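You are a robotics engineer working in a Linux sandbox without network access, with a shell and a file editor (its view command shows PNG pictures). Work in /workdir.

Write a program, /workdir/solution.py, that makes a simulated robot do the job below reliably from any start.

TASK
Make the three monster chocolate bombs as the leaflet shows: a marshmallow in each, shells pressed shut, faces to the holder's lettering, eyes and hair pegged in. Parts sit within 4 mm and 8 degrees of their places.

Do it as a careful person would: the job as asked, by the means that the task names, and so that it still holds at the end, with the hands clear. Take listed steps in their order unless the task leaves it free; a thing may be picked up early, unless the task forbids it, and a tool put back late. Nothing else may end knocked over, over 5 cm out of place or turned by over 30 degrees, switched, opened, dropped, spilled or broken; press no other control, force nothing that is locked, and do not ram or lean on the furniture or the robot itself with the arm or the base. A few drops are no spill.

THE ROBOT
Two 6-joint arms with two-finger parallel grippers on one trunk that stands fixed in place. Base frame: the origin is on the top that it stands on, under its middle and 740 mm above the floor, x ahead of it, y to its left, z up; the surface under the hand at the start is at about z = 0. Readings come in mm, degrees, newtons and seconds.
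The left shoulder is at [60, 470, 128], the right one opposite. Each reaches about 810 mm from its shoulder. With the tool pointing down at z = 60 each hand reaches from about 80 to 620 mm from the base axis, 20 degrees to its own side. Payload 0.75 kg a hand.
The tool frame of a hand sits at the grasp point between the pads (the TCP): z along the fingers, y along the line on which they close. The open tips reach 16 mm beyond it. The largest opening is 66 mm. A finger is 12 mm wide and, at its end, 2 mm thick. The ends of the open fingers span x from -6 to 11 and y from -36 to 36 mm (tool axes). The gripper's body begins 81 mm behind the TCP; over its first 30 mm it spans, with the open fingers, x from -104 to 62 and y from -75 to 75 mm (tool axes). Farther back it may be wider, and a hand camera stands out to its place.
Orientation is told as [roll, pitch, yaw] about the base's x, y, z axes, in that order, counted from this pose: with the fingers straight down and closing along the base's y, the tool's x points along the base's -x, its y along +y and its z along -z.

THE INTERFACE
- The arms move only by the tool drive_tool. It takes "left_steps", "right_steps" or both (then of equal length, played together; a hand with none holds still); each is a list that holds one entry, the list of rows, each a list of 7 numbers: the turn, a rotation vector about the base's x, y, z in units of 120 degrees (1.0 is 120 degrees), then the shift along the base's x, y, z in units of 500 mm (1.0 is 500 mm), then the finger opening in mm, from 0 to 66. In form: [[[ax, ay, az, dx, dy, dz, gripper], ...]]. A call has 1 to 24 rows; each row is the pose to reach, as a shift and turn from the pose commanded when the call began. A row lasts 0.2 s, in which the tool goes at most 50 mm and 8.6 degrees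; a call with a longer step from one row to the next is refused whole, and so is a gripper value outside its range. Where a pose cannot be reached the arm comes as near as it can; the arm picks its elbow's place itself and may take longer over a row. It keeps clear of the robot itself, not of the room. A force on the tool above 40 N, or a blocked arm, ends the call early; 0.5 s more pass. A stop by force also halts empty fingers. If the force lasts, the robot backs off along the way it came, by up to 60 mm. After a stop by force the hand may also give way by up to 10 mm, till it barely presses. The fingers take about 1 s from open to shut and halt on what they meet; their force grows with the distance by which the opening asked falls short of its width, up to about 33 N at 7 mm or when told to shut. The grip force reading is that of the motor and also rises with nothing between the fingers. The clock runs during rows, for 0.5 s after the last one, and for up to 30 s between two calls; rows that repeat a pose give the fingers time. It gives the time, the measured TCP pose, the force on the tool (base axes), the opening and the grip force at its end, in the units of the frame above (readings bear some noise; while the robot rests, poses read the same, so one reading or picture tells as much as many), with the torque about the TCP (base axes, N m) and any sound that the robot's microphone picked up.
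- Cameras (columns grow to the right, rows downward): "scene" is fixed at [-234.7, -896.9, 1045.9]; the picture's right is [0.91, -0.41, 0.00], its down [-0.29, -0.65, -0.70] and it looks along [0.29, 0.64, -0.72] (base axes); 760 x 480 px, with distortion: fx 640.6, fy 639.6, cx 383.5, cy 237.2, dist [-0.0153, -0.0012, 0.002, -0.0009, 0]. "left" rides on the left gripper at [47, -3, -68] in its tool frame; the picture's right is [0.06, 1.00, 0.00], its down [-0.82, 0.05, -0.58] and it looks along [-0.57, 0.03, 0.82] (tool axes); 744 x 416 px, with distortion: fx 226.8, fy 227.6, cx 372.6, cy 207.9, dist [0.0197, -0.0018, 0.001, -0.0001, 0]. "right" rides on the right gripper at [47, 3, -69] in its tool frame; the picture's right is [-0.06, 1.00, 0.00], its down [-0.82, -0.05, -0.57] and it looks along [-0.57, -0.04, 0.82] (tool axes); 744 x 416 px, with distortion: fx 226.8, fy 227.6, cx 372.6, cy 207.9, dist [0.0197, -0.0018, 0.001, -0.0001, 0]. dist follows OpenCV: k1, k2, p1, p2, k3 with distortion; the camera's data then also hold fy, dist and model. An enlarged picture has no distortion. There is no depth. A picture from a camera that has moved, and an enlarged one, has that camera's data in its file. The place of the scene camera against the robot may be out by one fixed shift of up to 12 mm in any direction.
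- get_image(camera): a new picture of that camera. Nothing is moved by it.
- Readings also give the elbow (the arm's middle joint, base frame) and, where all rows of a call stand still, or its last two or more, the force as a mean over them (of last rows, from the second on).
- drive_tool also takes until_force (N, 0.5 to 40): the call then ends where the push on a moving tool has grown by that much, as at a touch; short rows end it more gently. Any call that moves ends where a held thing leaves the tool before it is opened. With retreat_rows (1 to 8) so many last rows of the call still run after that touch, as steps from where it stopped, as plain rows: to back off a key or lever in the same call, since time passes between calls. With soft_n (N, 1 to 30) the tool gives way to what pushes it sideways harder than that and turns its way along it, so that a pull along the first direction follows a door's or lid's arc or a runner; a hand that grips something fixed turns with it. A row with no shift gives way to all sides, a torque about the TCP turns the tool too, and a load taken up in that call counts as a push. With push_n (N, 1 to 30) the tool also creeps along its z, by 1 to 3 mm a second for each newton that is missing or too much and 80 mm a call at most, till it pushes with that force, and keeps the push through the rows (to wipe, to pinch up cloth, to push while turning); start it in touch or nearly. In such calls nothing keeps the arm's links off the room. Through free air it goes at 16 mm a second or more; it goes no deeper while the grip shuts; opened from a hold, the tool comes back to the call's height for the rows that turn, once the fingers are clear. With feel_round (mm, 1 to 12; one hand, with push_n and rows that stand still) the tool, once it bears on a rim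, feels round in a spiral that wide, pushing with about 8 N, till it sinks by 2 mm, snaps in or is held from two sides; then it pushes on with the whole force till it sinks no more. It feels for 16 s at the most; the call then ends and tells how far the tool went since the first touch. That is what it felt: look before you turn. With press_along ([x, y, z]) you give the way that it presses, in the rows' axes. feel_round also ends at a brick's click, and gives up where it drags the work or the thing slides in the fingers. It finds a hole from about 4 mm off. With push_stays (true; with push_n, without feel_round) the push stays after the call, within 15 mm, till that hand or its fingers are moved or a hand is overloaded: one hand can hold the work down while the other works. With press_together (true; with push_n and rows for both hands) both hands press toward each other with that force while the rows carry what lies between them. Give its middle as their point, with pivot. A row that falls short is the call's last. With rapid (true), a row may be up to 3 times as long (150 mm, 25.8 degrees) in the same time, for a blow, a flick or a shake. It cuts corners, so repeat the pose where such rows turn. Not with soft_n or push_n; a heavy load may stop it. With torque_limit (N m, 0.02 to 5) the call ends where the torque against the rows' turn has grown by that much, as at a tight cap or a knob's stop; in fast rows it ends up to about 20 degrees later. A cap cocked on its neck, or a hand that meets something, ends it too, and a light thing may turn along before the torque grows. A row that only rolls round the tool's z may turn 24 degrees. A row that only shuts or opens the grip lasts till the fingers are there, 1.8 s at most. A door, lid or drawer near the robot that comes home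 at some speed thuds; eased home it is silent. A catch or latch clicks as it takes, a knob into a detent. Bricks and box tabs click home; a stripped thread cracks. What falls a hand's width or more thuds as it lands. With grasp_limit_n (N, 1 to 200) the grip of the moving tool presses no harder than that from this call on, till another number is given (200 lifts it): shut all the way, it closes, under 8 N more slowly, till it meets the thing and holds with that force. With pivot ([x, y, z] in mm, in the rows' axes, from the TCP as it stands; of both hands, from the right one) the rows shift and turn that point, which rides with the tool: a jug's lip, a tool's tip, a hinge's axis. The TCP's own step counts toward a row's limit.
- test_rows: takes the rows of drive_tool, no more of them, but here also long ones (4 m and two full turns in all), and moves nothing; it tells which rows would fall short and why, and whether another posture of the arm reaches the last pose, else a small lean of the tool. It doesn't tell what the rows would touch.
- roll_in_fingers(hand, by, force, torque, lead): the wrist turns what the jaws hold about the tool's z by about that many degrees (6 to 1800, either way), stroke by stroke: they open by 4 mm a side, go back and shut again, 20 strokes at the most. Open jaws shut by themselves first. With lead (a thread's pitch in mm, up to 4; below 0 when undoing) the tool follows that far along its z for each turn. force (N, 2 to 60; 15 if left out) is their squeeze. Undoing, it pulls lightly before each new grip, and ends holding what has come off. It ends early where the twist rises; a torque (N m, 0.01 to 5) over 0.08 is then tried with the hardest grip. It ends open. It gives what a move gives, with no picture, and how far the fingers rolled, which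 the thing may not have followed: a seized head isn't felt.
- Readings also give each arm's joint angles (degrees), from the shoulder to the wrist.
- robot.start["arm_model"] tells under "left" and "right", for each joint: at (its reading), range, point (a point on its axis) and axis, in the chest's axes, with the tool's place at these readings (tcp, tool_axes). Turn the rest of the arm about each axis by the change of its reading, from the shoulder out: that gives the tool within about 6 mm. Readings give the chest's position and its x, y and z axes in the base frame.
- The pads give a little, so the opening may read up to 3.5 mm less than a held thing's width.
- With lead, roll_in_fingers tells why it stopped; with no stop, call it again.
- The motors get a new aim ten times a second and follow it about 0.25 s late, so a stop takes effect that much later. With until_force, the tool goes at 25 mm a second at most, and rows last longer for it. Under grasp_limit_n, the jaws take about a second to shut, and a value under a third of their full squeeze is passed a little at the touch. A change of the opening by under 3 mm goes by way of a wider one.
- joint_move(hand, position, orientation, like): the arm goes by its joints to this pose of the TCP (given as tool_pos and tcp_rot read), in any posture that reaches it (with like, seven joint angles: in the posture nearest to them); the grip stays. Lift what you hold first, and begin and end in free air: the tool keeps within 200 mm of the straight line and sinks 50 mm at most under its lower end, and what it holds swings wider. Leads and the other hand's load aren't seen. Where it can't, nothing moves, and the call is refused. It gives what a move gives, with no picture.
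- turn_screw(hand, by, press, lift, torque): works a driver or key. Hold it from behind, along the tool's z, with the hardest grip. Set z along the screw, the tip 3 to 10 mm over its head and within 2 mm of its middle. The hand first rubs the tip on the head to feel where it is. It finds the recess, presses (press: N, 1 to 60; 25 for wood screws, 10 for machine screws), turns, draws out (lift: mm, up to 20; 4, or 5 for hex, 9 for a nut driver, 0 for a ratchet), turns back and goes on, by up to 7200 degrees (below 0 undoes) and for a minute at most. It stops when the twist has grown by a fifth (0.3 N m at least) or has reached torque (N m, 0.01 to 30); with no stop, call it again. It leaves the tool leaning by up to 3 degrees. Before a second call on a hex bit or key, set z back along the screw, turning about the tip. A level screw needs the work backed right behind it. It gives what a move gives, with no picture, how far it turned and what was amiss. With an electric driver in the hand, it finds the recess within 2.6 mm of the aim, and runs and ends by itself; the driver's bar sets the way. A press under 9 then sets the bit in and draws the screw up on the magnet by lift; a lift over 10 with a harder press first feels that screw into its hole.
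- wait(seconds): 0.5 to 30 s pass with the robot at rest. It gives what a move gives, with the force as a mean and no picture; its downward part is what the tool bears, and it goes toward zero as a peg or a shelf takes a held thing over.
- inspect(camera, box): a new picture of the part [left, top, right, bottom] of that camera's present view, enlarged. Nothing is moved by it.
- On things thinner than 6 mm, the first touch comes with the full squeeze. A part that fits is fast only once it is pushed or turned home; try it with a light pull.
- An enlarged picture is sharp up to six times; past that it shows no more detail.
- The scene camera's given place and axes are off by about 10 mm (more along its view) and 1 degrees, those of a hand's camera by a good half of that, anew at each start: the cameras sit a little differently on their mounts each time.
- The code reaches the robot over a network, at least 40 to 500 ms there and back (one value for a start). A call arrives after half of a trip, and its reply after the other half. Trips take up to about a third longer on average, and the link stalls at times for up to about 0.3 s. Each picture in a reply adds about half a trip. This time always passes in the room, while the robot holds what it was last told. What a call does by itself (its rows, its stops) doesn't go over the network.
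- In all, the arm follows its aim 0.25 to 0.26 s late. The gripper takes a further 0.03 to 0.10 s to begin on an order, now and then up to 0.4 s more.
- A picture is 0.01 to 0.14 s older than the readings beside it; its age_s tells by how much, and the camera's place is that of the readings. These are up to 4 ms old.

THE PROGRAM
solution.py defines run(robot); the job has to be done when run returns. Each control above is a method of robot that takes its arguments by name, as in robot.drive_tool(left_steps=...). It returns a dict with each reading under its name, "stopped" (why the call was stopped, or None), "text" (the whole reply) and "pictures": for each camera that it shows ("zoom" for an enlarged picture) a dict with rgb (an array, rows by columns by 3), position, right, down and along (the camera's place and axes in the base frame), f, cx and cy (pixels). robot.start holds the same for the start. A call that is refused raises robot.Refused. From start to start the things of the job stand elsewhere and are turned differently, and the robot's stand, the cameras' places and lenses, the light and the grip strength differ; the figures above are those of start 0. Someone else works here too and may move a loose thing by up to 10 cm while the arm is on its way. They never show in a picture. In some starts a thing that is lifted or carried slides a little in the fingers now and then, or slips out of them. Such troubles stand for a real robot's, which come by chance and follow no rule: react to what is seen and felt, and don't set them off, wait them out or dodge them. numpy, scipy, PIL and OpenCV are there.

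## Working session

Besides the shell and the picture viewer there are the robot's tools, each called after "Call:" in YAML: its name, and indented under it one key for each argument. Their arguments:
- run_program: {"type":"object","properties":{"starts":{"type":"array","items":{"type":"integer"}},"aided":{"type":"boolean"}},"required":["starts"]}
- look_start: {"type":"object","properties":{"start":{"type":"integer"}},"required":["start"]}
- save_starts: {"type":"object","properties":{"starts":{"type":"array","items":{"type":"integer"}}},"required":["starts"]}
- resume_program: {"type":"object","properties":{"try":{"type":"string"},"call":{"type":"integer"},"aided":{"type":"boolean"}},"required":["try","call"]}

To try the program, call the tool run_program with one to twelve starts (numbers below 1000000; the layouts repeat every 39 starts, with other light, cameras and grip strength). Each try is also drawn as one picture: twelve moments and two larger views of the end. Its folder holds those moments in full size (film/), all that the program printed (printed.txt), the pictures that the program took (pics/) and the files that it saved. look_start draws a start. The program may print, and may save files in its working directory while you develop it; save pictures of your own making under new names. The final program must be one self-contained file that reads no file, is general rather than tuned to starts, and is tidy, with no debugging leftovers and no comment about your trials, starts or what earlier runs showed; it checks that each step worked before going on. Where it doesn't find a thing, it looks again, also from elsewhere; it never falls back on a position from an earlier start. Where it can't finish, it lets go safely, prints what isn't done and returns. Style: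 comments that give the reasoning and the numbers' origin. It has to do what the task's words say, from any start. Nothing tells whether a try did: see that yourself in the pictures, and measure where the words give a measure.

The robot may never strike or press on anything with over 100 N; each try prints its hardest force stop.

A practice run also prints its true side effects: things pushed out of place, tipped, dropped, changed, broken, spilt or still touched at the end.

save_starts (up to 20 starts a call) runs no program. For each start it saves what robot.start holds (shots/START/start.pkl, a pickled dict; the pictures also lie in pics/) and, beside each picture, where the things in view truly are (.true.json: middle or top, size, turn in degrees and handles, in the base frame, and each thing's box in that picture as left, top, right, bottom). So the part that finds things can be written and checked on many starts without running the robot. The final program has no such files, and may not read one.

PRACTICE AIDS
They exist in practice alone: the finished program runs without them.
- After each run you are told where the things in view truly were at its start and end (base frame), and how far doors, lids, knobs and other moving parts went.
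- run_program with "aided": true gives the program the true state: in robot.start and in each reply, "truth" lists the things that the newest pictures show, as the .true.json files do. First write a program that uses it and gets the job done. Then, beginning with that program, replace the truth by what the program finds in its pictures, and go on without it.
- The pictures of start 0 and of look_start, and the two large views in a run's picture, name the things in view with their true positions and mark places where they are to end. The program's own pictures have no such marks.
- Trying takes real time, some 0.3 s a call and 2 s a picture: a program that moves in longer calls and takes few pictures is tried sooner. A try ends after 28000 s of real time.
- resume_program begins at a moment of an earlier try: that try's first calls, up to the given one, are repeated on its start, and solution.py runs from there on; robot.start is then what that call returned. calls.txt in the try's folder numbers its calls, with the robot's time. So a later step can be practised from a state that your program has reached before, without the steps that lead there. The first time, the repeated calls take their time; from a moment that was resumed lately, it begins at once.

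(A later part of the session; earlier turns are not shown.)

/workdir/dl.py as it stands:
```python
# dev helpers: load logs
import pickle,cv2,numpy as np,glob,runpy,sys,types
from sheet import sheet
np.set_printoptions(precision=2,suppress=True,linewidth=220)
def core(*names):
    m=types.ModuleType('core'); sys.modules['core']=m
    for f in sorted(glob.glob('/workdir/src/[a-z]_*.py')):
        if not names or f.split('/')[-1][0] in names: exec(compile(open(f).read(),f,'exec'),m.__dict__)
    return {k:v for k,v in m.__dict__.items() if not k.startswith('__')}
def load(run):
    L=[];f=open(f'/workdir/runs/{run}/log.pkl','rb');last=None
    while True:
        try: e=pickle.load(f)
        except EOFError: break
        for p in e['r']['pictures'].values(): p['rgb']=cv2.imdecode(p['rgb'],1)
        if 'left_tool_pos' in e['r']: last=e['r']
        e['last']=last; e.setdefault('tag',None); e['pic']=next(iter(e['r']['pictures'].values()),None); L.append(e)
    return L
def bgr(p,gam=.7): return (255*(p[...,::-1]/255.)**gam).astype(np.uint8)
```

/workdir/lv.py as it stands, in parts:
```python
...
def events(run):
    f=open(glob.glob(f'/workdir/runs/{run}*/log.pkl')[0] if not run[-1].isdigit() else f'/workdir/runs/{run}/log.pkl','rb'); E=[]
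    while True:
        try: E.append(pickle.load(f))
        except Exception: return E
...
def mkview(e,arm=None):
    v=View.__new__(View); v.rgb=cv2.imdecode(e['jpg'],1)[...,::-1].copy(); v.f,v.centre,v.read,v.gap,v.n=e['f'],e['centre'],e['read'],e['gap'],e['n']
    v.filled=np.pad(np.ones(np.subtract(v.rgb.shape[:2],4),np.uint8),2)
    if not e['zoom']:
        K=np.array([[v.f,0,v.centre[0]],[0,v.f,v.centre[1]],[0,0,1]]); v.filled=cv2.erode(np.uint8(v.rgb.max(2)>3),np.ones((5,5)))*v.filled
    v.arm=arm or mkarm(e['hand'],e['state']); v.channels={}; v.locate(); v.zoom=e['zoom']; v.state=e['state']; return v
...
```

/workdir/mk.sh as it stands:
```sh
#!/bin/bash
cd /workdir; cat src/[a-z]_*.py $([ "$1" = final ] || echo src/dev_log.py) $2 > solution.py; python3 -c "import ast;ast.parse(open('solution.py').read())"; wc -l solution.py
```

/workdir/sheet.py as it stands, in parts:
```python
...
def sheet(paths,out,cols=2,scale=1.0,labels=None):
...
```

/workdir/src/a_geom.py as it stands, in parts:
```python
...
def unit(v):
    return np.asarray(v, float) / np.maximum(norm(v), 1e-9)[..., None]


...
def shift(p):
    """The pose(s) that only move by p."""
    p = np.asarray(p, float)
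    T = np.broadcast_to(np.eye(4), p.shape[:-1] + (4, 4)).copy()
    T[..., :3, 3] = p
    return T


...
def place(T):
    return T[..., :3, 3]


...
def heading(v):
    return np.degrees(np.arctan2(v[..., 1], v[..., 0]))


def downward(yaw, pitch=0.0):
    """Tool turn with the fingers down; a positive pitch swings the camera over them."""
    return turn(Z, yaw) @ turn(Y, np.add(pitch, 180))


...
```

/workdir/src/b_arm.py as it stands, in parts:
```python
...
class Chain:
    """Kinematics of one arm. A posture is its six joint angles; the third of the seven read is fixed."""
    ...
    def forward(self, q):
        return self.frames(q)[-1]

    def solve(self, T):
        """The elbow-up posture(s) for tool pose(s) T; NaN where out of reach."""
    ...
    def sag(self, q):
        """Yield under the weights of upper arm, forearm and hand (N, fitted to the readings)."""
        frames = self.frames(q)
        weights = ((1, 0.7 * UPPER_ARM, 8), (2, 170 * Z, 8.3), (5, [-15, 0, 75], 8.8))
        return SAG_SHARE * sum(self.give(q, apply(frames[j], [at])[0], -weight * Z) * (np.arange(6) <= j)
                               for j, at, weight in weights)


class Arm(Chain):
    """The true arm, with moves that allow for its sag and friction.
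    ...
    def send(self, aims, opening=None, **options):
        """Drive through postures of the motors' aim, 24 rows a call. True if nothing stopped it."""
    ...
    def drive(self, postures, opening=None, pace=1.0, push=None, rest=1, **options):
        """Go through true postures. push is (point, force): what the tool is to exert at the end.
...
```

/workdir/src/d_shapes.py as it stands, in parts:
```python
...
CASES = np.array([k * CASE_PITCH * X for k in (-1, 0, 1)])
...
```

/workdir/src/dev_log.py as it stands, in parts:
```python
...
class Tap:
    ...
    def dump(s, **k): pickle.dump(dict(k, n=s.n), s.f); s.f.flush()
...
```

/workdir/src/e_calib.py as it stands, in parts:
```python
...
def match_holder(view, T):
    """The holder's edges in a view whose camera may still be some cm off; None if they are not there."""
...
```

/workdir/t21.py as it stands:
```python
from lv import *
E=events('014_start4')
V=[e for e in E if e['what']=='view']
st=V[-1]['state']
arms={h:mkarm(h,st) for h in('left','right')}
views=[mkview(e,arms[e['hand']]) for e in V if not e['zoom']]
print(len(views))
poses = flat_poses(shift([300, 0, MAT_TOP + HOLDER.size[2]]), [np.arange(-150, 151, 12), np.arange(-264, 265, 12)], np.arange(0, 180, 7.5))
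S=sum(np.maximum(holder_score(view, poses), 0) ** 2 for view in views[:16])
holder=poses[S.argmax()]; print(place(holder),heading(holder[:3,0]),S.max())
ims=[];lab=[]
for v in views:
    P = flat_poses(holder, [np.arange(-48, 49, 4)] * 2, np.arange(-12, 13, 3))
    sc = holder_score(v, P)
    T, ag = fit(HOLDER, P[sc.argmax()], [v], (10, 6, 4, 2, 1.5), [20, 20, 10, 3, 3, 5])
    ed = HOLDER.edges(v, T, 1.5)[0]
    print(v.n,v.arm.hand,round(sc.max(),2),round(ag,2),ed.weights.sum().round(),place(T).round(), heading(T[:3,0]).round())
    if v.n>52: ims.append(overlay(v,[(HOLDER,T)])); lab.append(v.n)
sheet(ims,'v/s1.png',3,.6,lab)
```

View /workdir/v/s1.png

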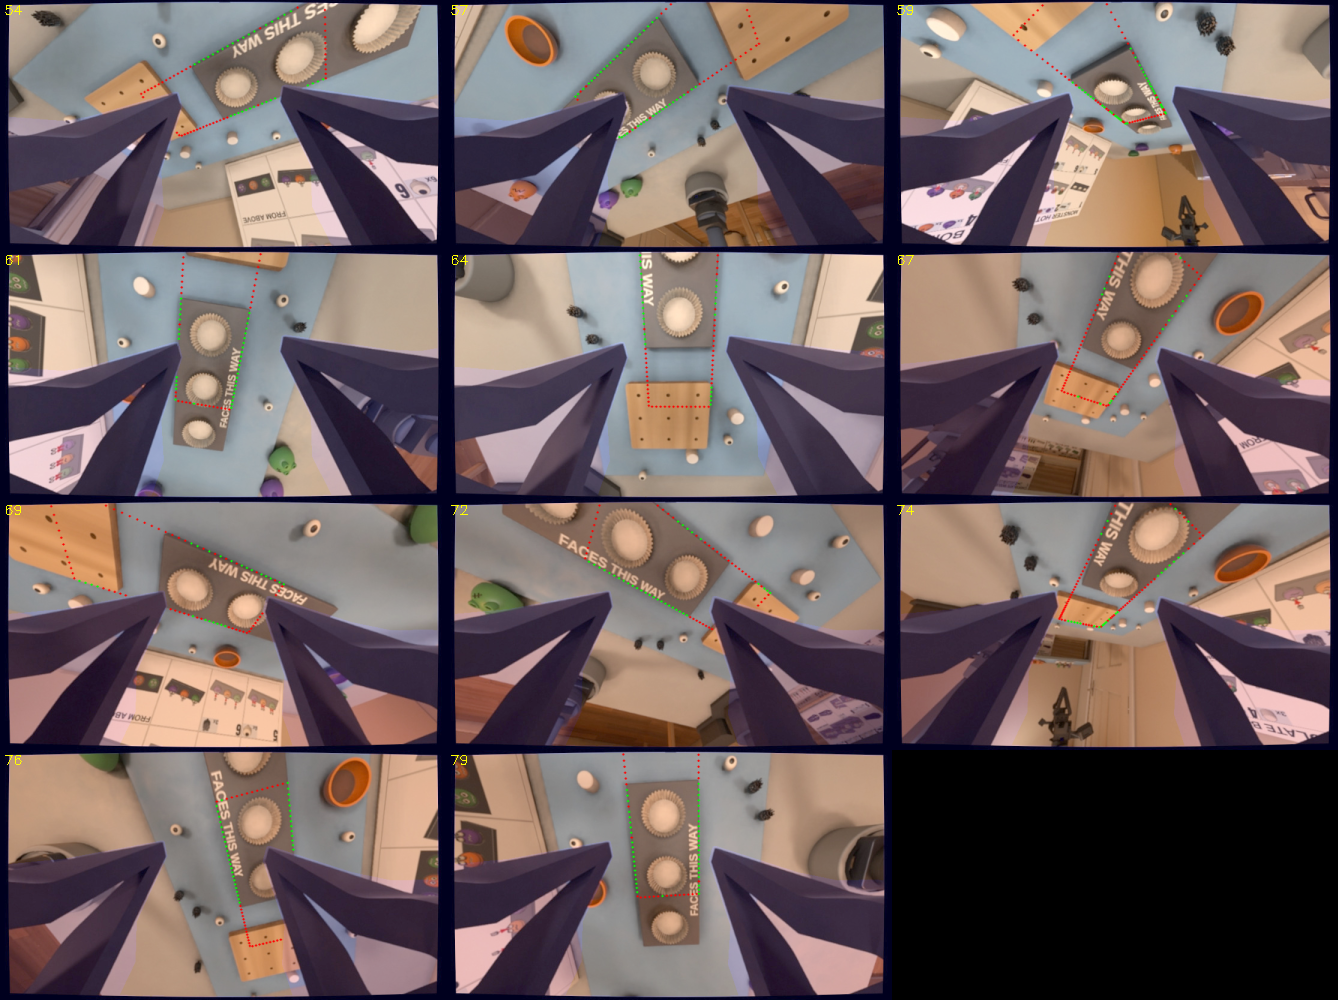

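```bash
cd /workdir; cat >> t21.py <<'EOF'
for T in holder@shift(CASES): print(place(T), sum(bool(match_holder(v,T)) for v in views[:16]))
EOF
python3 t21.py | tail -3
cat > t22.py <<'EOF'
from lv import *
E=events(sys.argv[1])
a,b=int(sys.argv[2]),int(sys.argv[3])
for e in E:
    if e['what']=='drive' and a<=e['n']<=b:
        r0,a0=e['before']
        print(e['n'],e['hand'][0],'want',(e['goal']-r0),'daim',(e['aim']-a0),'moved',e['read']-r0,'err',e['read']-e['goal'],'lag',e['aim']-e['read']+e['sag'],'bias',e['bias'], 'P' if e['push'] is not None else '')
EOF
python3 t22.py 014_start9 144 190 | sed 's/  */ /g'
```

```text
[ 294. -157.   24.] 0
[294. -72.  24.] 0
[294.  13.  24.] 6
144 l want [ 32.89 10.04 20.82 8.33 -31.38 95.51] daim [ 33.09 10.79 21. 8.53 -31.66 95.56] moved [ 32.7 10.47 20.91 8.6 -31.87 95.1 ] err [-0.19 0.43 0.09 0.28 -0.5 -0.41] lag [ 0.22 0.2 0.14 -0.01 0.13 0.37] bias [-0.02 0.13 -0.19 0.12 -0.08 -0. ] 
146 l want [ 0.82 1.44 2.37 -0.24 -4.21 0.43] daim [ 0.77 1.87 2.48 -0.24 -4.59 0.35] moved [ 0.68 1.85 2.49 -0.01 -4.84 0.2 ] err [-0.14 0.41 0.12 0.23 -0.63 -0.23] lag [ 0.31 0.23 0.11 -0.24 0.39 0.52] bias [ 0.08 -0.17 -0.28 -0.05 0.4 0.17] 
147 l want [ 0. 0.93 0.74 0.25 -1.47 0. ] daim [-0.03 1.03 0.78 0.57 -1.62 -0.06] moved [ 0.15 1.03 0.65 0.63 -1.32 0. ] err [ 0.15 0.1 -0.09 0.38 0.15 0. ] lag [ 0.13 0.23 0.23 -0.31 0.08 0.47] bias [ 0.08 -0.24 -0.22 -0.34 0.28 0.17] 
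148 l want [ 0. 0.49 0.46 -0.47 -1.14 0. ] daim [-0. 0.51 0.44 -0.64 -1.1 -0. ] moved [-0. 0.47 0.59 -0.6 -1.45 0.1 ] err [-0. -0.03 0.14 -0.13 -0.31 0.1 ] lag [ 0.13 0.28 0.07 -0.34 0.42 0.37] bias [ 0.08 -0.22 -0.32 -0.24 0.51 0.17] 
150 l want [-0.03 -4.44 -3.27 -0.87 7.62 1.42] daim [-0.09 -5.25 -4.09 -0.93 8.06 1.52] moved [ 0.02 -4.67 -3.15 -0.99 8.01 1.4 ] err [ 0.05 -0.23 0.12 -0.12 0.39 -0.02] lag [ 0.05 -0.5 -0.86 -0.25 0.29 0.49] bias [ 0.08 -0.05 -0.41 -0.15 0.22 0.18] 
151 l want [ 29.58 54.92 -79.68 -1.91 21.29 30.46] daim [ 29.81 54.96 -78.89 -1.88 21.06 29.85] moved [ 29.67 53.98 -78.61 -1.91 20.4 30.5 ] err [ 0.09 -0.93 1.07 -0. -0.89 0.04] lag [ 0.19 1.37 -1.05 -0.23 0.94 -0.16] bias [ 0.08 0.64 -1.21 -0.15 0.89 0.15] 
153 l want [ 3.23 9.15 -14.16 -1.45 6.62 3.96] daim [ 3.32 8.83 -14.74 -1.51 6.75 4.57] moved [ 3. 8.72 -13.48 -1.3 6.21 3.7 ] err [-0.23 -0.43 0.68 0.15 -0.41 -0.26] lag [ 0.51 1.56 -2.31 -0.43 1.47 0.71] bias [ 0.25 0.96 -1.72 -0.26 1.2 0.34] 
154 l want [ 0. 0.63 0.71 0.49 -1.13 -0. ] daim [-0.06 0.52 1.72 0.79 -1.57 -0.06] moved [ 0.12 0.91 0.19 0.51 -1.11 0.1 ] err [ 0.12 0.28 -0.51 0.02 0.01 0.1 ] lag [ 0.33 1.18 -0.78 -0.15 1.02 0.54] bias [ 0.25 0.75 -1.33 -0.27 1.19 0.34] 
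155 l want [ 0. -0.19 1.08 -0.34 -0.69 0. ] daim [ 0. -1.12 0.96 -0.6 -0.68 -0. ] moved [ 0.09 -0. 0.08 -0.5 0.28 0.1 ] err [ 0.09 0.19 -1.01 -0.16 0.97 0.1 ] lag [ 0.24 0.06 0.09 -0.24 0.05 0.44] bias [ 0.25 0.61 -0.58 -0.15 0.46 0.34] 
156 l want [ 0. -0.19 1. -0.08 -0.97 0. ] daim [ 0. -0.15 0.75 -0.12 -0.73 -0. ] moved [-0.02 -0.02 0.16 -0.01 -0.33 0. ] err [-0.02 0.17 -0.84 0.08 0.64 0. ] lag [ 0.25 -0.06 0.69 -0.36 -0.35 0.44] bias [ 0.25 0.48 0.05 -0.21 -0.02 0.34] 
157 l want [ 0. -0.17 0.84 -0.03 -0.64 0. ] daim [ 0. -0.13 0.63 -0.01 -0.48 0. ] moved [ 0.01 -0.22 1.36 0.01 -1.23 0. ] err [ 0.01 -0.05 0.52 0.04 -0.59 0. ] lag [ 0.24 0.03 -0.04 -0.38 0.41 0.44] bias [ 0.25 0.48 -0.33 -0.24 0.43 0.34] 
158 l want [ 0. 0.05 -0.52 -0.08 0.59 0. ] daim [-0. 0.33 -1.23 -0.07 0.78 0. ] moved [ 0.01 -0.08 0.09 -0.1 0.47 0. ] err [ 0.01 -0.13 0.6 -0.02 -0.12 0. ] lag [ 0.23 0.44 -1.36 -0.35 0.71 0.44] bias [ 0.25 0.48 -0.79 -0.24 0.51 0.34] 
159 l want [ 0. 0.12 -0.6 -0.01 0.11 0. ] daim [-0. 0.67 -0.45 -0.03 0.08 -0. ] moved [-0. 0.03 -0.17 -0.1 0.01 0. ] err [-0. -0.09 0.42 -0.09 -0.1 0. ] lag [ 0.23 1.07 -1.63 -0.28 0.78 0.44] bias [ 0.25 0.55 -1.1 -0.24 0.59 0.34] 
160 l want [ 0. 0.21 0.12 0.11 -0.55 0. ] daim [ 0. 0.53 1.01 0.22 -0.88 -0. ] moved [ 0.03 0.31 -0.35 0.01 -0.35 0. ] err [ 0.03 0.1 -0.46 -0.1 0.2 0. ] lag [ 0.2 1.3 -0.27 -0.07 0.25 0.44] bias [ 0.25 0.55 -1.1 -0.24 0.59 0.34] P
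161 l want [0. 0. 0. 0. 0. 0.] daim [ 0. -0.25 -0.41 -0.04 0.16 -0. ] moved [ 0. 0.04 -0.08 0. 0.05 0. ] err [ 0. 0.04 -0.08 0. 0.05 0. ] lag [ 0.2 1.01 -0.61 -0.11 0.37 0.44] bias [ 0.25 0.55 -1.1 -0.24 0.59 0.34] P
163 l want [-0.01 -0.44 -5.29 -0.05 5.71 0.47] daim [-0.02 -1.14 -6.28 -0.12 6.2 0.67] moved [-0.03 -0.22 -4.93 -0.01 5.28 0.8 ] err [-0.03 0.22 0.36 0.04 -0.43 0.33] lag [ 0.15 -0.17 -1.89 -0.31 1.19 0.32] bias [ 0.25 0.38 -1.38 -0.24 0.91 0.34] 
166 l want [ -19.77 -23.03 41.65 -5.08 -14.54 -276.08] daim [ -19.87 -22.68 42.62 -5.07 -14.95 -276.36] moved [ -19.37 -22.68 40.87 -5.29 -14.48 -275.7 ] err [ 0.4 0.35 -0.77 -0.21 0.07 0.38] lag [-0.35 -0.46 -0.18 -0.16 0.68 -0.34] bias [-0.05 0.13 -0.8 -0.24 0.87 0.06] 
168 l want [-0.43 1.23 2.2 0.52 -2.74 -0.51] daim [-0.33 2.31 2.02 0.58 -2.72 -0.41] moved [-0.3 1.02 2.01 0.4 -2.81 -0.7 ] err [ 0.13 -0.2 -0.2 -0.13 -0.06 -0.19] lag [-0.38 0.83 -0.18 0.02 0.76 -0.05] bias [-0.15 0.28 -0.65 -0.15 0.91 0.2 ] 
169 l want [ 0. 0.87 0.93 -0.17 -1.34 0. ] daim [ 0.03 0.81 0.89 -0.46 -1.35 -0. ] moved [-0.03 0.93 0.64 -0.47 -0.99 0. ] err [-0.03 0.06 -0.3 -0.3 0.35 0. ] lag [-0.32 0.72 0.07 0.03 0.39 -0.05] bias [-0.15 0.23 -0.43 -0.11 0.65 0.2 ] 
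170 l want [ 0. 0.24 0.6 0.37 -0.97 0. ] daim [ 0. 0.26 0.53 0.36 -0.88 0. ] moved [-0.01 0.48 0.38 -0. -0.71 0.1 ] err [-0.01 0.24 -0.22 -0.37 0.26 0.1 ] lag [-0.31 0.5 0.21 0.39 0.21 -0.15] bias [-0.15 0.06 -0.26 0.17 0.45 0.17] 
171 l want [ 0. -0.24 0.22 0.39 -0.26 0. ] daim [ 0. -1.18 0.16 0.3 -0.2 0.01] moved [-0.01 -0.17 0.51 0.5 -0.46 0. ] err [-0.01 0.07 0.29 0.11 -0.2 0. ] lag [-0.3 -0.52 -0.14 0.19 0.47 -0.13] bias [-0.15 0. -0.48 0.09 0.6 0.17] 
172 l want [ 0. -0.07 -0.3 -0.08 0.2 0. ] daim [-0. -0.05 -1.06 -0.2 0.49 0. ] moved [-0.01 0.01 -0.16 -0.01 0.38 0. ] err [-0.01 0.08 0.13 0.07 0.18 0. ] lag [-0.29 -0.58 -1.04 -0. 0.58 -0.13] bias [-0.15 -0.06 -0.58 0.09 0.6 0.17] 
173 l want [ 0. -0.08 -0.13 -0.04 -0.18 0. ] daim [-0. -0.06 -0.1 -0.08 -0.34 0. ] moved [-0.02 -0.06 -0.35 -0.01 -0.31 0. ] err [-0.02 0.02 -0.21 0.03 -0.13 0. ] lag [-0.27 -0.58 -0.79 -0.07 0.56 -0.13] bias [-0.15 -0.07 -0.58 0.07 0.6 0.17] 
174 l want [ 0. -0.02 0.21 0.02 0.13 0. ] daim [ 0. -0.02 0.84 0.05 0.34 -0. ] moved [-0. -0.24 0.43 -0. -0. 0. ] err [-0. -0.22 0.22 -0.02 -0.13 0. ] lag [-0.26 -0.36 -0.38 -0.02 0.9 -0.13] bias [-0.15 -0.07 -0.75 0.07 0.69 0.17] 
176 l want [-0.01 -2.25 -2.79 0. 5.04 -0.02] daim [-0.04 -2.52 -3.51 0.01 5.33 -0.02] moved [ 0.02 -2.21 -2.81 0.01 5.3 0. ] err [ 0.03 0.04 -0.03 0.01 0.26 0.02] lag [-0.3 -0.61 -1.14 -0.02 0.61 -0.16] bias [-0.15 -0.1 -0.73 0.07 0.5 0.15] 
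177 l want [22.83 1.05 -3.54 0.16 0.91 23.99] daim [23.2 2.03 -2.72 0.4 0.6 24.6 ] moved [23. 0.72 -3.97 0.2 0.71 24.3 ] err [ 0.16 -0.32 -0.44 0.04 -0.2 0.31] lag [-0.11 0.72 0.13 0.16 0.53 0.14] bias [-0.15 0.14 -0.4 0.07 0.65 0.15] 
179 l want [-4.22 4.69 -4.74 1.1 0.93 -4.67] daim [-4.46 4.55 -5.69 1.14 1.23 -4.96] moved [-3.97 4.46 -4.47 1.01 1.19 -4.2 ] err [ 0.25 -0.23 0.27 -0.09 0.27 0.47] lag [-0.59 0.87 -1.09 0.28 0.55 -0.62] bias [-0.33 0.31 -0.6 0.13 0.45 -0.2 ] 
180 l want [ 0. 0.75 0.62 -0.49 -1.68 0. ] daim [ 0.06 0.69 1.53 -0.77 -1.96 0.12] moved [-0.09 0.61 0.73 -0.4 -2.06 -0.2 ] err [-0.09 -0.14 0.11 0.09 -0.37 -0.2 ] lag [-0.44 0.95 -0.29 -0.09 0.66 -0.3 ] bias [-0.33 0.42 -0.68 0.06 0.73 -0.2 ] 
181 l want [ 0. 0.38 0.27 0.13 -0.25 0. ] daim [-0. 0.35 0.3 0.34 -0.34 -0. ] moved [-0.07 0.69 0.33 0.37 -0.17 -0.2 ] err [-0.07 0.31 0.06 0.25 0.08 -0.2 ] lag [-0.38 0.61 -0.33 -0.12 0.48 -0.1 ] bias [-0.33 0.19 -0.73 0.02 0.67 -0.2 ] 
182 l want [ 0. -0.31 -0.06 -0.09 -0.08 0. ] daim [ 0. -1.23 -0.36 -0.08 -0.06 0. ] moved [-0.03 -0.04 0. -0.17 0.12 0. ] err [-0.03 0.27 0.06 -0.08 0.2 0. ] lag [-0.35 -0.58 -0.69 -0.03 0.31 -0.1 ] bias [-0.33 -0.02 -0.73 0.02 0.53 -0.2 ] 
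183 l want [ 0. -0.27 -0.06 0.16 -0.19 0. ] daim [ 0. -0.2 -0.38 0.34 -0.15 0. ] moved [-0.02 -0.2 -0.2 -0.01 -0.3 0.1 ] err [-0.02 0.08 -0.14 -0.16 -0.11 0.1 ] lag [-0.32 -0.59 -0.86 0.32 0.47 -0.2 ] bias [-0.33 -0.07 -0.73 0.15 0.53 -0.2 ] 
184 l want [0. 0. 0. 0.22 0.28 0. ] daim [ 0. 0.02 0. 0.18 0.51 -0. ] moved [-0.02 -0.13 -0.05 0.39 0.37 0. ] err [-0.02 -0.13 -0.05 0.18 0.09 0. ] lag [-0.3 -0.45 -0.81 0.1 0.61 -0.2 ] bias [-0.33 -0.07 -0.73 0.01 0.46 -0.2 ] 
185 l want [ 0. 0.06 0.19 -0.13 -0.25 0. ] daim [-0. 0.39 0.68 -0.32 -0.57 -0. ] moved [ 0.02 -0.03 -0. -0.09 -0.45 0. ] err [ 0.02 -0.09 -0.19 0.03 -0.2 0. ] lag [-0.33 -0.02 -0.12 -0.13 0.49 -0.2 ] bias [-0.33 -0.07 -0.59 0. 0.61 -0.2 ] 
186 l want [ 0. 0.34 0.56 -0.08 -0.42 0. ] daim [ 0. 1.09 0.68 -0.08 -0.46 -0. ] moved [-0. 0.14 0.74 -0.3 -0.82 0. ] err [-0. -0.2 0.19 -0.22 -0.4 0. ] lag [-0.32 0.93 -0.18 0.09 0.84 -0.2 ] bias [-0.33 -0.07 -0.59 0. 0.61 -0.2 ] P
187 l want [0. 0. 0. 0. 0. 0.] daim [ 0. -0.5 0. 0. -0.06 0. ] moved [-0.01 0. -0.03 -0. 0.48 0. ] err [-0.01 0. -0.03 -0. 0.48 0. ] lag [-0.31 0.42 -0.16 0.1 0.3 -0.2 ] bias [-0.33 -0.07 -0.59 0. 0.61 -0.2 ] P
189 l want [-0.01 -1.78 -3.29 -0.02 5.07 0.08] daim [-0.02 -2.79 -4.11 -0.06 5. 0.35] moved [-0.03 -1.7 -3.16 -0.01 5.11 0. ] err [-0.03 0.08 0.13 0.01 0.03 -0.08] lag [-0.3 -0.66 -1.14 0.05 0.75 0.15] bias [-0.33 -0.14 -0.69 0. 0.59 -0.17] 
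```

```bash
cd /workdir; mkdir -p exp; cat > exp/e2.py <<'EOF'

def run(robot):
    import pickle
    out = []
    arm = Arm(robot, 'left')
    def rec(tag): out.append((tag, arm.aim.copy(), arm.read.copy(), arm.force.copy()))
    for k, at in enumerate(([300, 250, 130], [280, -60, 110])):
        T = shift(at) @ downward(heading(np.array(at) - place(arm.base)), 0 if k == 0 else -10)
        arm.drive([arm.solve(T)]); rec((k, 'go'))
        for j, step, n in ((4, 0.05, 20), (3, 0.05, 14)):
            arm.send([arm.aim + np.eye(6)[j] * 1.0]); rec((k, j, 'pre'))
            for i in range(n):
                arm.send([arm.aim + np.eye(6)[j] * step]); rec((k, j))
        out_dir = unit((np.array(at) - place(arm.base)) * [1, 1, 0])
        for name, d, roll in (('out', out_dir, 0), ('out+roll', out_dir, 2), ('down', -Z, 0)):
            arm.send([arm.told.solve(shift(8 * d) @ arm.told.forward(arm.aim))]); rec((k, name, 'pre'))
            for i in range(14):
                q = arm.told.solve(shift(0.25 * d) @ arm.told.forward(arm.aim))
                arm.send([q + np.eye(6)[5] * roll, q] if roll else [q]); rec((k, name))
        for i in range(4):
            arm.send([arm.aim] * 5); rec((k, 'rest'))
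    pickle.dump(out, open('out.pkl', 'wb'))
EOF
./mk.sh final exp/e2.py
```

```text
1570 solution.py
```

Call:
run_program:
  starts: [9]

```text
start 9: the program ran to its end; ended at 149 s after 172 calls; force stops 0; side effects: none; picture: runs/015_start9/film.png
truly, at the start (base frame, mm): case holder middle [272.0, 20.0, 26.0], turned 95.0 degrees; green bottom shell middle [249.0, 315.0, 24.0], turned -60.0 degrees; large marshmallow middle [360.0, -325.0, 22.0], turned -61.0 degrees; pegged candy eye middle [173.0, -131.0, 21.0], turned 64.0 degrees; pegged candy eye middle [169.0, -70.0, 21.0], turned -70.0 degrees; hair tuft middle [343.0, -150.0, 24.0], turned 5.0 degrees; orange bottom shell middle [387.0, 137.0, 24.0], turned -91.0 degrees; large marshmallow middle [437.0, -316.0, 22.0], turned 72.0 degrees; pegged candy eye middle [199.0, -371.0, 21.0], turned -89.0 degrees; pegged candy eye middle [113.0, 102.0, 9.0], turned 47.0 degrees; hair tuft middle [120.0, -5.0, 12.0], turned 8.0 degrees; purple bottom shell middle [106.0, 255.0, 12.0], turned -2.0 degrees; large marshmallow middle [448.0, -108.0, 22.0], turned -168.0 degrees; pegged candy eye middle [369.0, 45.0, 21.0], turned -159.0 degrees; pegged candy eye middle [176.0, -229.0, 21.0], turned 54.0 degrees; hair tuft middle [380.0, -90.0, 24.0], turned -97.0 degrees
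truly, at the end (base frame, mm): case holder middle [272.0, 20.0, 26.0], turned 95.0 degrees; green bottom shell middle [249.0, 315.0, 24.0], turned -60.0 degrees; large marshmallow middle [360.0, -325.0, 22.0], turned -61.0 degrees; pegged candy eye middle [173.0, -131.0, 21.0], turned 64.0 degrees; pegged candy eye middle [169.0, -70.0, 21.0], turned -70.0 degrees; hair tuft middle [343.0, -150.0, 24.0], turned 5.0 degrees; orange bottom shell middle [387.0, 137.0, 24.0], turned -91.0 degrees; large marshmallow middle [437.0, -316.0, 22.0], turned 72.0 degrees; pegged candy eye middle [199.0, -371.0, 21.0], turned -89.0 degrees; pegged candy eye middle [113.0, 102.0, 9.0], turned 47.0 degrees; hair tuft middle [120.0, -5.0, 12.0], turned 8.0 degrees; purple bottom shell middle [106.0, 255.0, 12.0], turned -2.0 degrees; large marshmallow middle [448.0, -108.0, 22.0], turned -168.0 degrees; pegged candy eye middle [369.0, 45.0, 21.0], turned -159.0 degrees; pegged candy eye middle [176.0, -229.0, 21.0], turned 54.0 degrees; hair tuft middle [380.0, -90.0, 24.0], turned -97.0 degrees
```

```bash
cd /workdir; cat > t23.py <<'EOF'
from lv import *
O=pickle.load(open(sys.argv[1],'rb')); C=Chain('left')
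last=None
from itertools import groupby
for tag,g in groupby(O,key=lambda o:o[0]):
    g=list(g)
    if tag[-1] in('pre','go'): a0,r0=g[-1][1:3]; print(tag,'q',r0.round(0),'lag',a0-r0+C.sag(r0)); continue
    if isinstance(tag[1],int): print(tag,np.array([o[2][tag[1]]-r0[tag[1]] for o in g]))
    else:
        print(tag); P=np.array([place(C.forward(o[2]))-place(C.forward(r0)) for o in g]); d=unit((place(C.forward(r0))-place(C.base))*[1,1,0])
        print('  rad',P@d); print('  z  ',P[:,2]); 
        for j in (1,2,4): print('  j',j+1,np.array([o[2][j]-r0[j] for o in g]),'aim',(g[-1][1][j]-a0[j]).round(2))
EOF
python3 t23.py runs/015_start9/out.pkl
```

```text
(0, 'go') q [ 43.  -3. 113.   0.  70.   0.] lag [ 0.17  0.18  0.47  0.   -0.15 -0.4 ]
(0, 4, 'pre') q [ 43.  -3. 113.   0.  71.   0.] lag [ 0.17  0.15  0.47  0.   -0.14 -0.4 ]
(0, 4) [-0.04 -0.04 -0.03 -0.11 -0.14 -0.15 -0.24 -0.23 -0.23 -0.01  0.09  0.09  0.09  0.3   0.3   0.3   0.3   0.48  0.48  0.48]
(0, 3, 'pre') q [ 43.  -3. 113.   1.  72.  -0.] lag [ 0.1   0.09  0.07  0.01 -0.07  0.  ]
(0, 3) [ 0.01  0.01  0.01  0.01  0.01  0.02  0.02 -0.03  0.48  0.49  0.48  0.48  0.49  0.49]
(0, 'out', 'pre') q [ 43.  -1. 112.   1.  72.  -0.] lag [ 0.03  0.31 -0.54  0.22  0.12  0.  ]
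(0, 'out')
  rad [1.22 1.42 1.51 1.65 1.78 1.99 2.14 2.56 2.7  2.9  3.05 3.89 4.11 4.25]
  z   [-0.11 -0.01  0.49  0.09  0.19  0.29  0.09  0.4   0.19  0.29  0.1  -0.3  -0.21 -0.11]
  j 2 [0.24 0.25 0.26 0.35 0.35 0.35 0.43 0.48 0.54 0.54 0.61 0.8  0.84 0.84] aim 0.63
  j 3 [-0.27 -0.29 -0.41 -0.43 -0.45 -0.47 -0.53 -0.65 -0.68 -0.7  -0.74 -0.88 -0.96 -0.97] aim -0.74
  j 5 [0.05 0.03 0.18 0.18 0.17 0.15 0.19 0.25 0.25 0.23 0.24 0.22 0.26 0.25] aim 0.11
(0, 'out+roll', 'pre') q [ 43.   1. 110.   2.  73.  -0.] lag [-0.    0.17 -0.49  0.2   0.19  0.01]
(0, 'out+roll')
  rad [1.63 2.05 1.9  2.19 2.54 3.81 3.03 3.6  4.04 4.95 4.52 5.15 5.23 4.75]
  z   [0.41 0.51 0.91 0.9  0.41 0.41 0.8  1.1  1.21 0.9  1.01 0.71 0.4  0.6 ]
  j 2 [0.34 0.33 0.35 0.41 0.55 0.56 0.61 0.61 0.65 0.72 0.74 0.77 0.8  0.82] aim 0.63
  j 3 [-0.5  -0.51 -0.61 -0.68 -0.75 -0.78 -0.9  -0.96 -1.04 -1.08 -1.11 -1.09 -1.07 -1.13] aim -0.76
  j 5 [0.28 0.18 0.37 0.4  0.4  0.08 0.49 0.42 0.41 0.2  0.37 0.17 0.11 0.34] aim 0.14
(0, 'down', 'pre') q [ 43.   2. 109.   2.  71.  -0.] lag [ 0.08  0.06  0.69  0.01  0.12 -0.33]
(0, 'down')
  rad [-0.06 -0.57 -0.5  -0.64 -0.85 -0.98 -1.05 -0.92 -0.92 -0.99 -1.06 -1.06 -1.2  -1.2 ]
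  z   [-0.32 -1.01 -1.31 -1.41 -1.51 -1.61 -1.81 -2.01 -2.11 -2.21 -3.11 -3.21 -3.32 -3.42]
  j 2 [0.   0.04 0.03 0.03 0.03 0.03 0.05 0.04 0.05 0.06 0.15 0.16 0.18 0.2 ] aim 0.23
  j 3 [0.06 0.16 0.23 0.25 0.27 0.29 0.31 0.36 0.37 0.38 0.46 0.46 0.46 0.46] aim 0.43
  j 5 [-0.07 -0.09 -0.21 -0.2  -0.18 -0.17 -0.17 -0.29 -0.3  -0.3  -0.4  -0.41 -0.37 -0.37] aim -0.66
(0, 'rest')
  rad [-1.27 -1.2  -1.29 -1.36]
  z   [-3.61 -4.   -4.2  -4.3 ]
  j 2 [0.22 0.28 0.28 0.29] aim 0.23
  j 3 [0.47 0.48 0.52 0.53] aim 0.43
  j 5 [-0.37 -0.4  -0.44 -0.44] aim -0.66
(1, 'go') q [67. 40. 51. -0. 79. -0.] lag [ 0.4   0.27  0.45  0.16 -0.53  0.2 ]
(1, 4, 'pre') q [67. 40. 51. -0. 80. -0.] lag [ 0.4   0.17  0.77 -0.01 -0.71  0.2 ]
(1, 4) [ 0.09 -0.06 -0.07 -0.07 -0.17  0.13  0.13  0.04  0.04 -0.01  0.09  0.11  0.09  0.1   0.1   0.11  0.37  0.38  0.27  0.27]
(1, 3, 'pre') q [67. 40. 51.  0. 80. -0.] lag [ 0.26  0.08  0.45  0.58 -0.44  0.11]
(1, 3) [0.2  0.5  0.51 0.51 0.51 0.51 0.5  0.51 0.81 0.81 0.82 0.82 0.82 0.83]
(1, 'out', 'pre') q [68. 42. 48.  1. 82.  0.] lag [ 0.09  0.81 -0.59  0.44  0.04 -0.14]
(1, 'out')
  rad [0.65 0.83 0.92 0.98 2.14 2.23 2.33 2.38 3.31 3.44 3.68 3.77 4.32 4.78]
  z   [ 0.9   1.    0.59  0.59 -0.    0.1   0.2   0.2  -0.2  -0.11 -0.41 -0.31  0.4   0.4 ]
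  j 2 [0.16 0.17 0.22 0.25 0.66 0.66 0.68 0.69 1.43 1.45 1.55 1.55 1.8  1.89] aim 1.16
  j 3 [-0.46 -0.49 -0.51 -0.57 -1.2  -1.21 -1.28 -1.28 -2.6  -2.64 -2.78 -2.79 -3.38 -3.56] aim -2.12
  j 5 [0.26 0.23 0.23 0.26 0.52 0.51 0.54 0.53 1.49 1.49 1.55 1.53 1.92 1.95] aim 0.95
(1, 'out+roll', 'pre') q [68. 47. 39.  2. 86.  0.] lag [ 0.04  0.06  0.87 -0.06 -0.91 -0.05]
(1, 'out+roll')
  rad [2.12 1.81 0.7  0.59 0.92 2.3  2.   1.77 1.68 3.89 2.46 2.54 3.07 3.55]
  z   [-0.4 -0.2 -0.7 -0.3  0.3  0.4 -0.1  0.6  0.4 -0.4 -0.6  0.1 -0.5 -1. ]
  j 2 [0.08 0.08 0.13 0.2  0.53 0.57 0.57 0.61 0.66 0.86 0.86 0.97 1.47 1.48] aim 1.47
  j 3 [-0.02 -0.08 -0.1  -0.31 -1.06 -1.13 -1.03 -1.25 -1.31 -1.5  -1.49 -1.83 -2.68 -2.59] aim -2.74
  j 5 [-0.6  -0.46 -0.12  0.09  0.63  0.28  0.28  0.54  0.62  0.12  0.53  0.79  1.34  1.12] aim 1.27
(1, 'down', 'pre') q [68. 49. 38.  2. 86.  1.] lag [ 0.05 -0.27  1.21 -0.05 -0.76 -0.37]
(1, 'down')
  rad [-0.09 -1.06 -1.06 -1.06 -1.15 -0.85 -0.85 -0.94 -0.39 -0.48 -0.25 -0.3  -0.38 -0.39]
  z   [-0.2 -4.4 -4.4 -4.4 -4.3 -4.8 -4.8 -4.8 -5.7 -5.8 -5.8 -5.9 -5.9 -6. ]
  j 2 [ 0.01 -0.01 -0.01 -0.01 -0.03 -0.01 -0.01 -0.02 -0.01 -0.01 -0.02 -0.04 -0.04 -0.03] aim -0.11
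  j 3 [0.01 0.83 0.83 0.83 0.84 0.91 0.91 0.92 1.1  1.11 1.13 1.18 1.19 1.2 ] aim 0.87
  j 5 [ 0.01 -0.45 -0.45 -0.45 -0.43 -0.58 -0.58 -0.57 -0.89 -0.88 -0.96 -1.   -0.98 -0.98] aim -0.76
(1, 'rest')
  rad [-0.39 -0.39 -0.49 -0.79]
  z   [-6.   -6.09 -6.2  -6.2 ]
  j 2 [-0.05 -0.04 -0.06 -0.11] aim -0.11
  j 3 [1.22 1.22 1.29 1.37] aim 0.87
  j 5 [-1.   -1.01 -1.03 -1.01] aim -0.76
```

```bash
cd /workdir; python3 - <<'EOF'
from lv import *
E=events('014_start9'); ims=[];lab=[]
for e in E:
    if e['what']=='view' and e['n'] in (296,303,318,320,328,343):
        ims.append(bgr(mkview(e).rgb,.7)); lab.append(e['n'])
sheet(ims,'v/s1.png',2,1,lab)
EOF
```

```text
(no output)
```

View /workdir/v/s1.png

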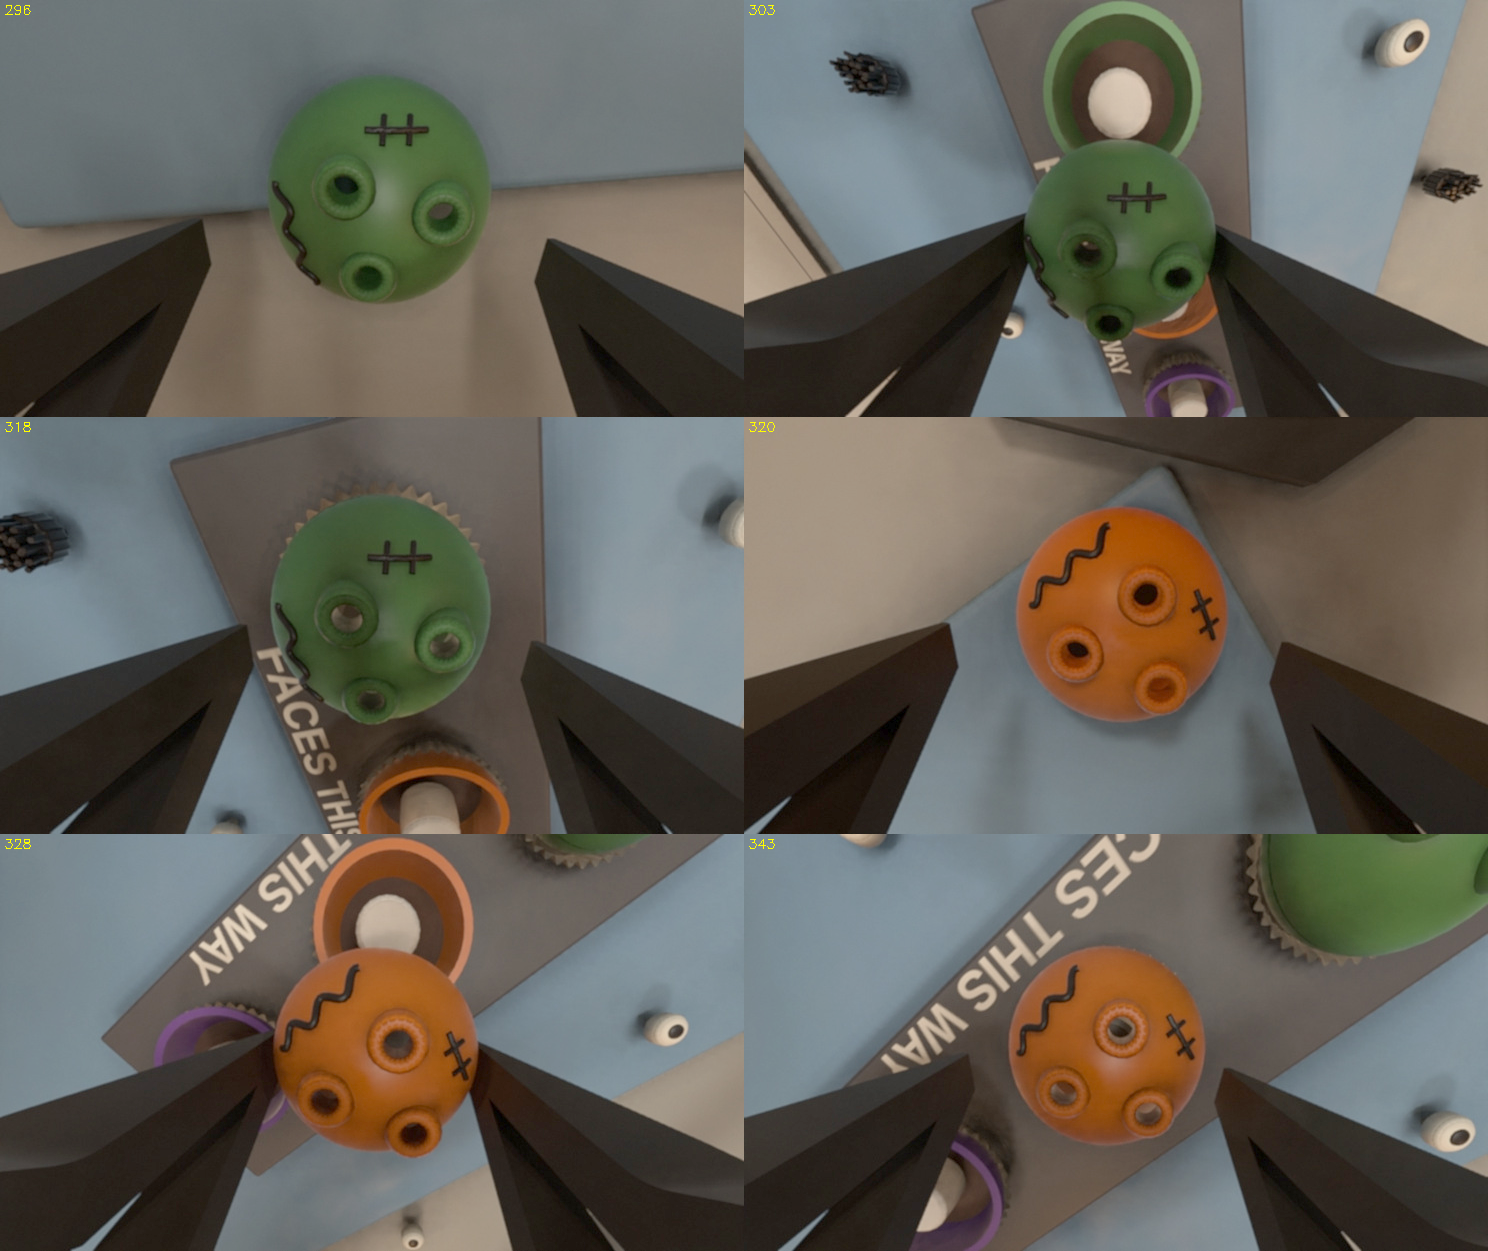

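```bash
cd /workdir; cat t17.py; echo ------; cat t19.py; echo -----; cat t13.py | head -40; ls -la runs/013_start0 shots | head -30
```

```text
from t13 import *
def shape_of(t):
    n=t['name'].split()
    return bowl_shape(n[0]) if n[1]=='bottom' else face_shape(n[0]) if n[1]=='face' else {'eye':EYE,'tuft':TUFT,'marshmallow':MARSHMALLOW}[n[-1]]
def crop(v,T,sh,size,out=300,r=1):
    c=v.project(apply(T,[sh.points.mean(0)]))[0]; d=v.local(place(T))[2]; h=size*v.f/d; k=out/(2*h)
    im=cv2.warpAffine(bgr(v.rgb),np.array([[k,0,out/2-k*c[0]],[0,k,out/2-k*c[1]]]),(out,out),flags=cv2.INTER_CUBIC)
    for e in sh.edges(v,T,r):
        for p,w in zip((v.project(apply(T,e.points))-c)*k+out/2,e.weights/np.maximum(e.worth,1e-3)): cv2.circle(im,tuple((p*16).astype(int)),16,(0,255,0) if w>.5 else (0,0,255),-1,cv2.LINE_AA,4)
    return im
def cases():
    for run in RUNS:
        L,A,P=calib(run,False); G={}
        for e in L:
            if e['tag']=='part' and 'view' in e: G.setdefault(tuple(e['extra']['centre']),(e['extra'],[]))[1].append(e['view'])
        for t,V in G.values():
            sh=shape_of(t); C=apply(P['truth'],[t['centre']])[0]; mid=(sh.points[:,2].max()+sh.points[:,2].min())/2; best=[]
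            for az in (range(0,360,15) if 4<t['tilt']<176 else [0]):
                best.append(search(sh,shift(C)@turn(Z,az)@turn(Y,t['tilt'])@shift([0,0,-mid]),V,[np.arange(-7,7.1,1)]*2,[0],1.2))
            T,s=max(best,key=lambda b:b[1]); T0=T
            T,ag=fit(sh,T,V,(2,1.5,1,.6),[5,5,3,*([.3]*3 if t['tilt'] in(0,180) else [6]*3)],slack=.3)
            yield run,t,V,sh,T,s,ag,apply(T,[[0,0,mid]])[0]-C
if __name__=='__main__':
    ims=[];lab=[];R={}
    for run,t,V,sh,T,s,ag,d in cases():
        n=t['name'].split(); n=(n[1] if n[-1]=='shell' else n[-1][:5])+str(t['tilt']); print(run[9:],n,f'{s:.2f} {ag:.2f}',d.round(1),angle(axis_of(T),Z).round(1),end=' | ')
        if s>.4 and lab.count(n)<2: ims+=[crop(v,T,sh,36 if 'shell' in t['name'] else 17) for v in V[:2]]; lab+=[n]*len(V[:2])
    sheet(ims,'v/s1.png',6,.85,lab)
------
from t18 import *
for run in RUNS:
    L,A,P=calib(run,False); W,V=world_of(L,P); S=find_spots(V,W); G={}
    print(run,{f:' '.join(f'{s:.2f}' for g,p,s in S if g==f) for f in('green','purple','orange','dark','white')})
    for e in L:
        if e['tag']=='part' and 'view' in e: G.setdefault(tuple(e['extra']['centre']),(e['extra'],[]))[1].append(e['view'])
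    for t,VV in G.values():
        n=t['name'].split(); fam=n[0] if n[-1]=='shell' else 'dark' if n[-1]=='tuft' else 'white'; C=apply(P['truth'],[t['centre']])[0]
        sp=min([s for s in S if s.family==fam],key=lambda s:norm(s.point-C)); t0=time.time(); R=identify(fam,sp.point,VV[:1],W,12)
        print('   ',n[-2 if n[-1]=='shell' else -1][:6],t['tilt'],f'd{norm((sp.point-C)[:2]):.0f} {time.time()-t0:.1f}s',' '.join(f"{k.name.replace(' shell','')[-4:]}{angle(axis_of(T),Z):.0f}:{s:.2f}" for s,k,T in R[:3]),end='')
    print()
-----
from t10 import *
import os
def calib(run,verbose=True):
    L,arms=setup(run); A=list(arms.values()); t=L[0]['r']['truth'][0]; H0=shift([*t['centre'][:2],24])@turn(Z,t['yaw']); cache=f'runs/{run}/cal.pkl'
    for e in L:
        if 'view' in e: e['view'].gap=66 if e['view'].gap>60 else 16
    if not verbose and os.path.exists(cache):
        c,P=pickle.load(open(cache,'rb')); P=dict(zip((HOLDER,MAT,BOARD),P))
        for a,k in zip(A,c): a.zero_error,a.base,a.mount=k
    else:
        for h,a in arms.items(): find_mount(a,[e['view'] for e in L if e['tag']=='finger' and 'view' in e and e['view'].arm is a])
        V=[e['view'] for e in L if e['tag'] in('holder','survey') and 'view' in e]; [v.locate() for v in V]; t0=time.time()
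        G=flat_poses(shift([300,0,24]),[np.arange(-150,151,12),np.arange(-240,241,12)],np.arange(0,180,7.5))
        S=sum(np.maximum(holder_score(e['view'],G),0)**2 for e in L if e['tag']=='survey' and 'view' in e); P={HOLDER:G[S.argmax()]}
        M=[(HOLDER,m) for m in (match_holder(v,P[HOLDER]) for v in V) if m]
        for r in (20,6,2): adjust(A,P,M,r)
        tighten(A,P,V,(3,2)); t1=time.time()
        m0,s0=search(MAT,shift([300,0,12]),V[::2],[np.arange(-90,91,10)]*2,np.arange(-12,13,2),8); P[MAT],s0=search(MAT,m0,V[::2],[np.arange(-10,11,2.5)]*2,np.arange(-2,2.1,.5),2.5)
        B,s=search(BOARD,shift([*place(P[MAT])[:2],25]),V[::2],[np.arange(-120,121,10),np.arange(-340,341,10)],np.arange(-90,90,10),8)
        P[BOARD],s2=search(BOARD,B,V[::2],[np.arange(-10,11,2.5)]*2,[k+d for k in(0,90) for d in range(-9,10,3)],2.5); t2=time.time()
        tighten(A,P,V,(6,4,2.5,1.5))
        res=np.concatenate([m.misfit(T)[m.weights>.8] for sh,T in P.items() for v in V for m in sh.edges(v,T,1.5)])
        print(run[4:],len(M),'H',place(P[HOLDER])[:2]-place(H0)[:2],round((heading(P[HOLDER][:3,0])-t['yaw']+90)%180-90,2),'res',np.median(abs(res)).round(2),'mat',place(P[MAT])[:2],round(s0,2),'board',place(P[BOARD])[:2],heading(P[BOARD][:3,0]).round(1),round(s,2),round(s2,2),np.diff([t0,t1,t2,time.time()]))
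        pickle.dump(([(a.zero_error,a.base,a.mount) for a in A],list(P.values())),open(cache,'wb'))
    for e in L:
        if 'view' in e: e['view'].locate()
    if abs(wrap(heading(P[HOLDER][:3,0])-t['yaw']))>90: P[HOLDER]=P[HOLDER]@turn(Z,180)
    P['truth']=P[HOLDER]@inverse(H0)
    return L,A,P
if __name__=='__main__':
    for run in RUNS: calib(run)
runs/013_start0:
total 18332
drwxr-xr-x  2 agent agent     4096 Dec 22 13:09 .
drwxr-xr-x 24 agent agent     4096 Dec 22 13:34 ..
-rw-r--r--  1 agent agent     1408 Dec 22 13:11 cal.pkl
-rw-r--r--  1 agent agent     2129 Jan  1  1970 calls.txt
-rw-r--r--  1 agent agent  1421155 Jan  1  1970 film.png
-rw-r--r--  1 agent agent 17307010 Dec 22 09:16 log.pkl
-rw-r--r--  1 agent agent     5921 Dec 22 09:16 notes.txt
-rw-r--r--  1 agent agent        0 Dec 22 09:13 printed.txt
-rw-r--r--  1 agent agent    15238 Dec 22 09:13 solution.py

shots:
total 164
drwxr-xr-x 41 agent agent 4096 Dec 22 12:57 .
drwxr-xr-x  9 agent agent 4096 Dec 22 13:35 ..
drwxr-xr-x  3 agent agent 4096 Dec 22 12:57 0
drwxr-xr-x  3 agent agent 4096 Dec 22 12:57 1
drwxr-xr-x  3 agent agent 4096 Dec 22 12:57 10
drwxr-xr-x  3 agent agent 4096 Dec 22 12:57 11
drwxr-xr-x  3 agent agent 4096 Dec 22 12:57 12
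drwxr-xr-x  3 agent agent 4096 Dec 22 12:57 13
drwxr-xr-x  3 agent agent 4096 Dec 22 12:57 14
drwxr-xr-x  3 agent agent 4096 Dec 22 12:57 15
drwxr-xr-x  3 agent agent 4096 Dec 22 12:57 16
drwxr-xr-x  3 agent agent 4096 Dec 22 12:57 17
drwxr-xr-x  3 agent agent 4096 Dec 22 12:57 18
drwxr-xr-x  3 agent agent 4096 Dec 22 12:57 19
drwxr-xr-x  3 agent agent 4096 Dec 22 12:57 2
drwxr-xr-x  3 agent agent 4096 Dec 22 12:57 20
```

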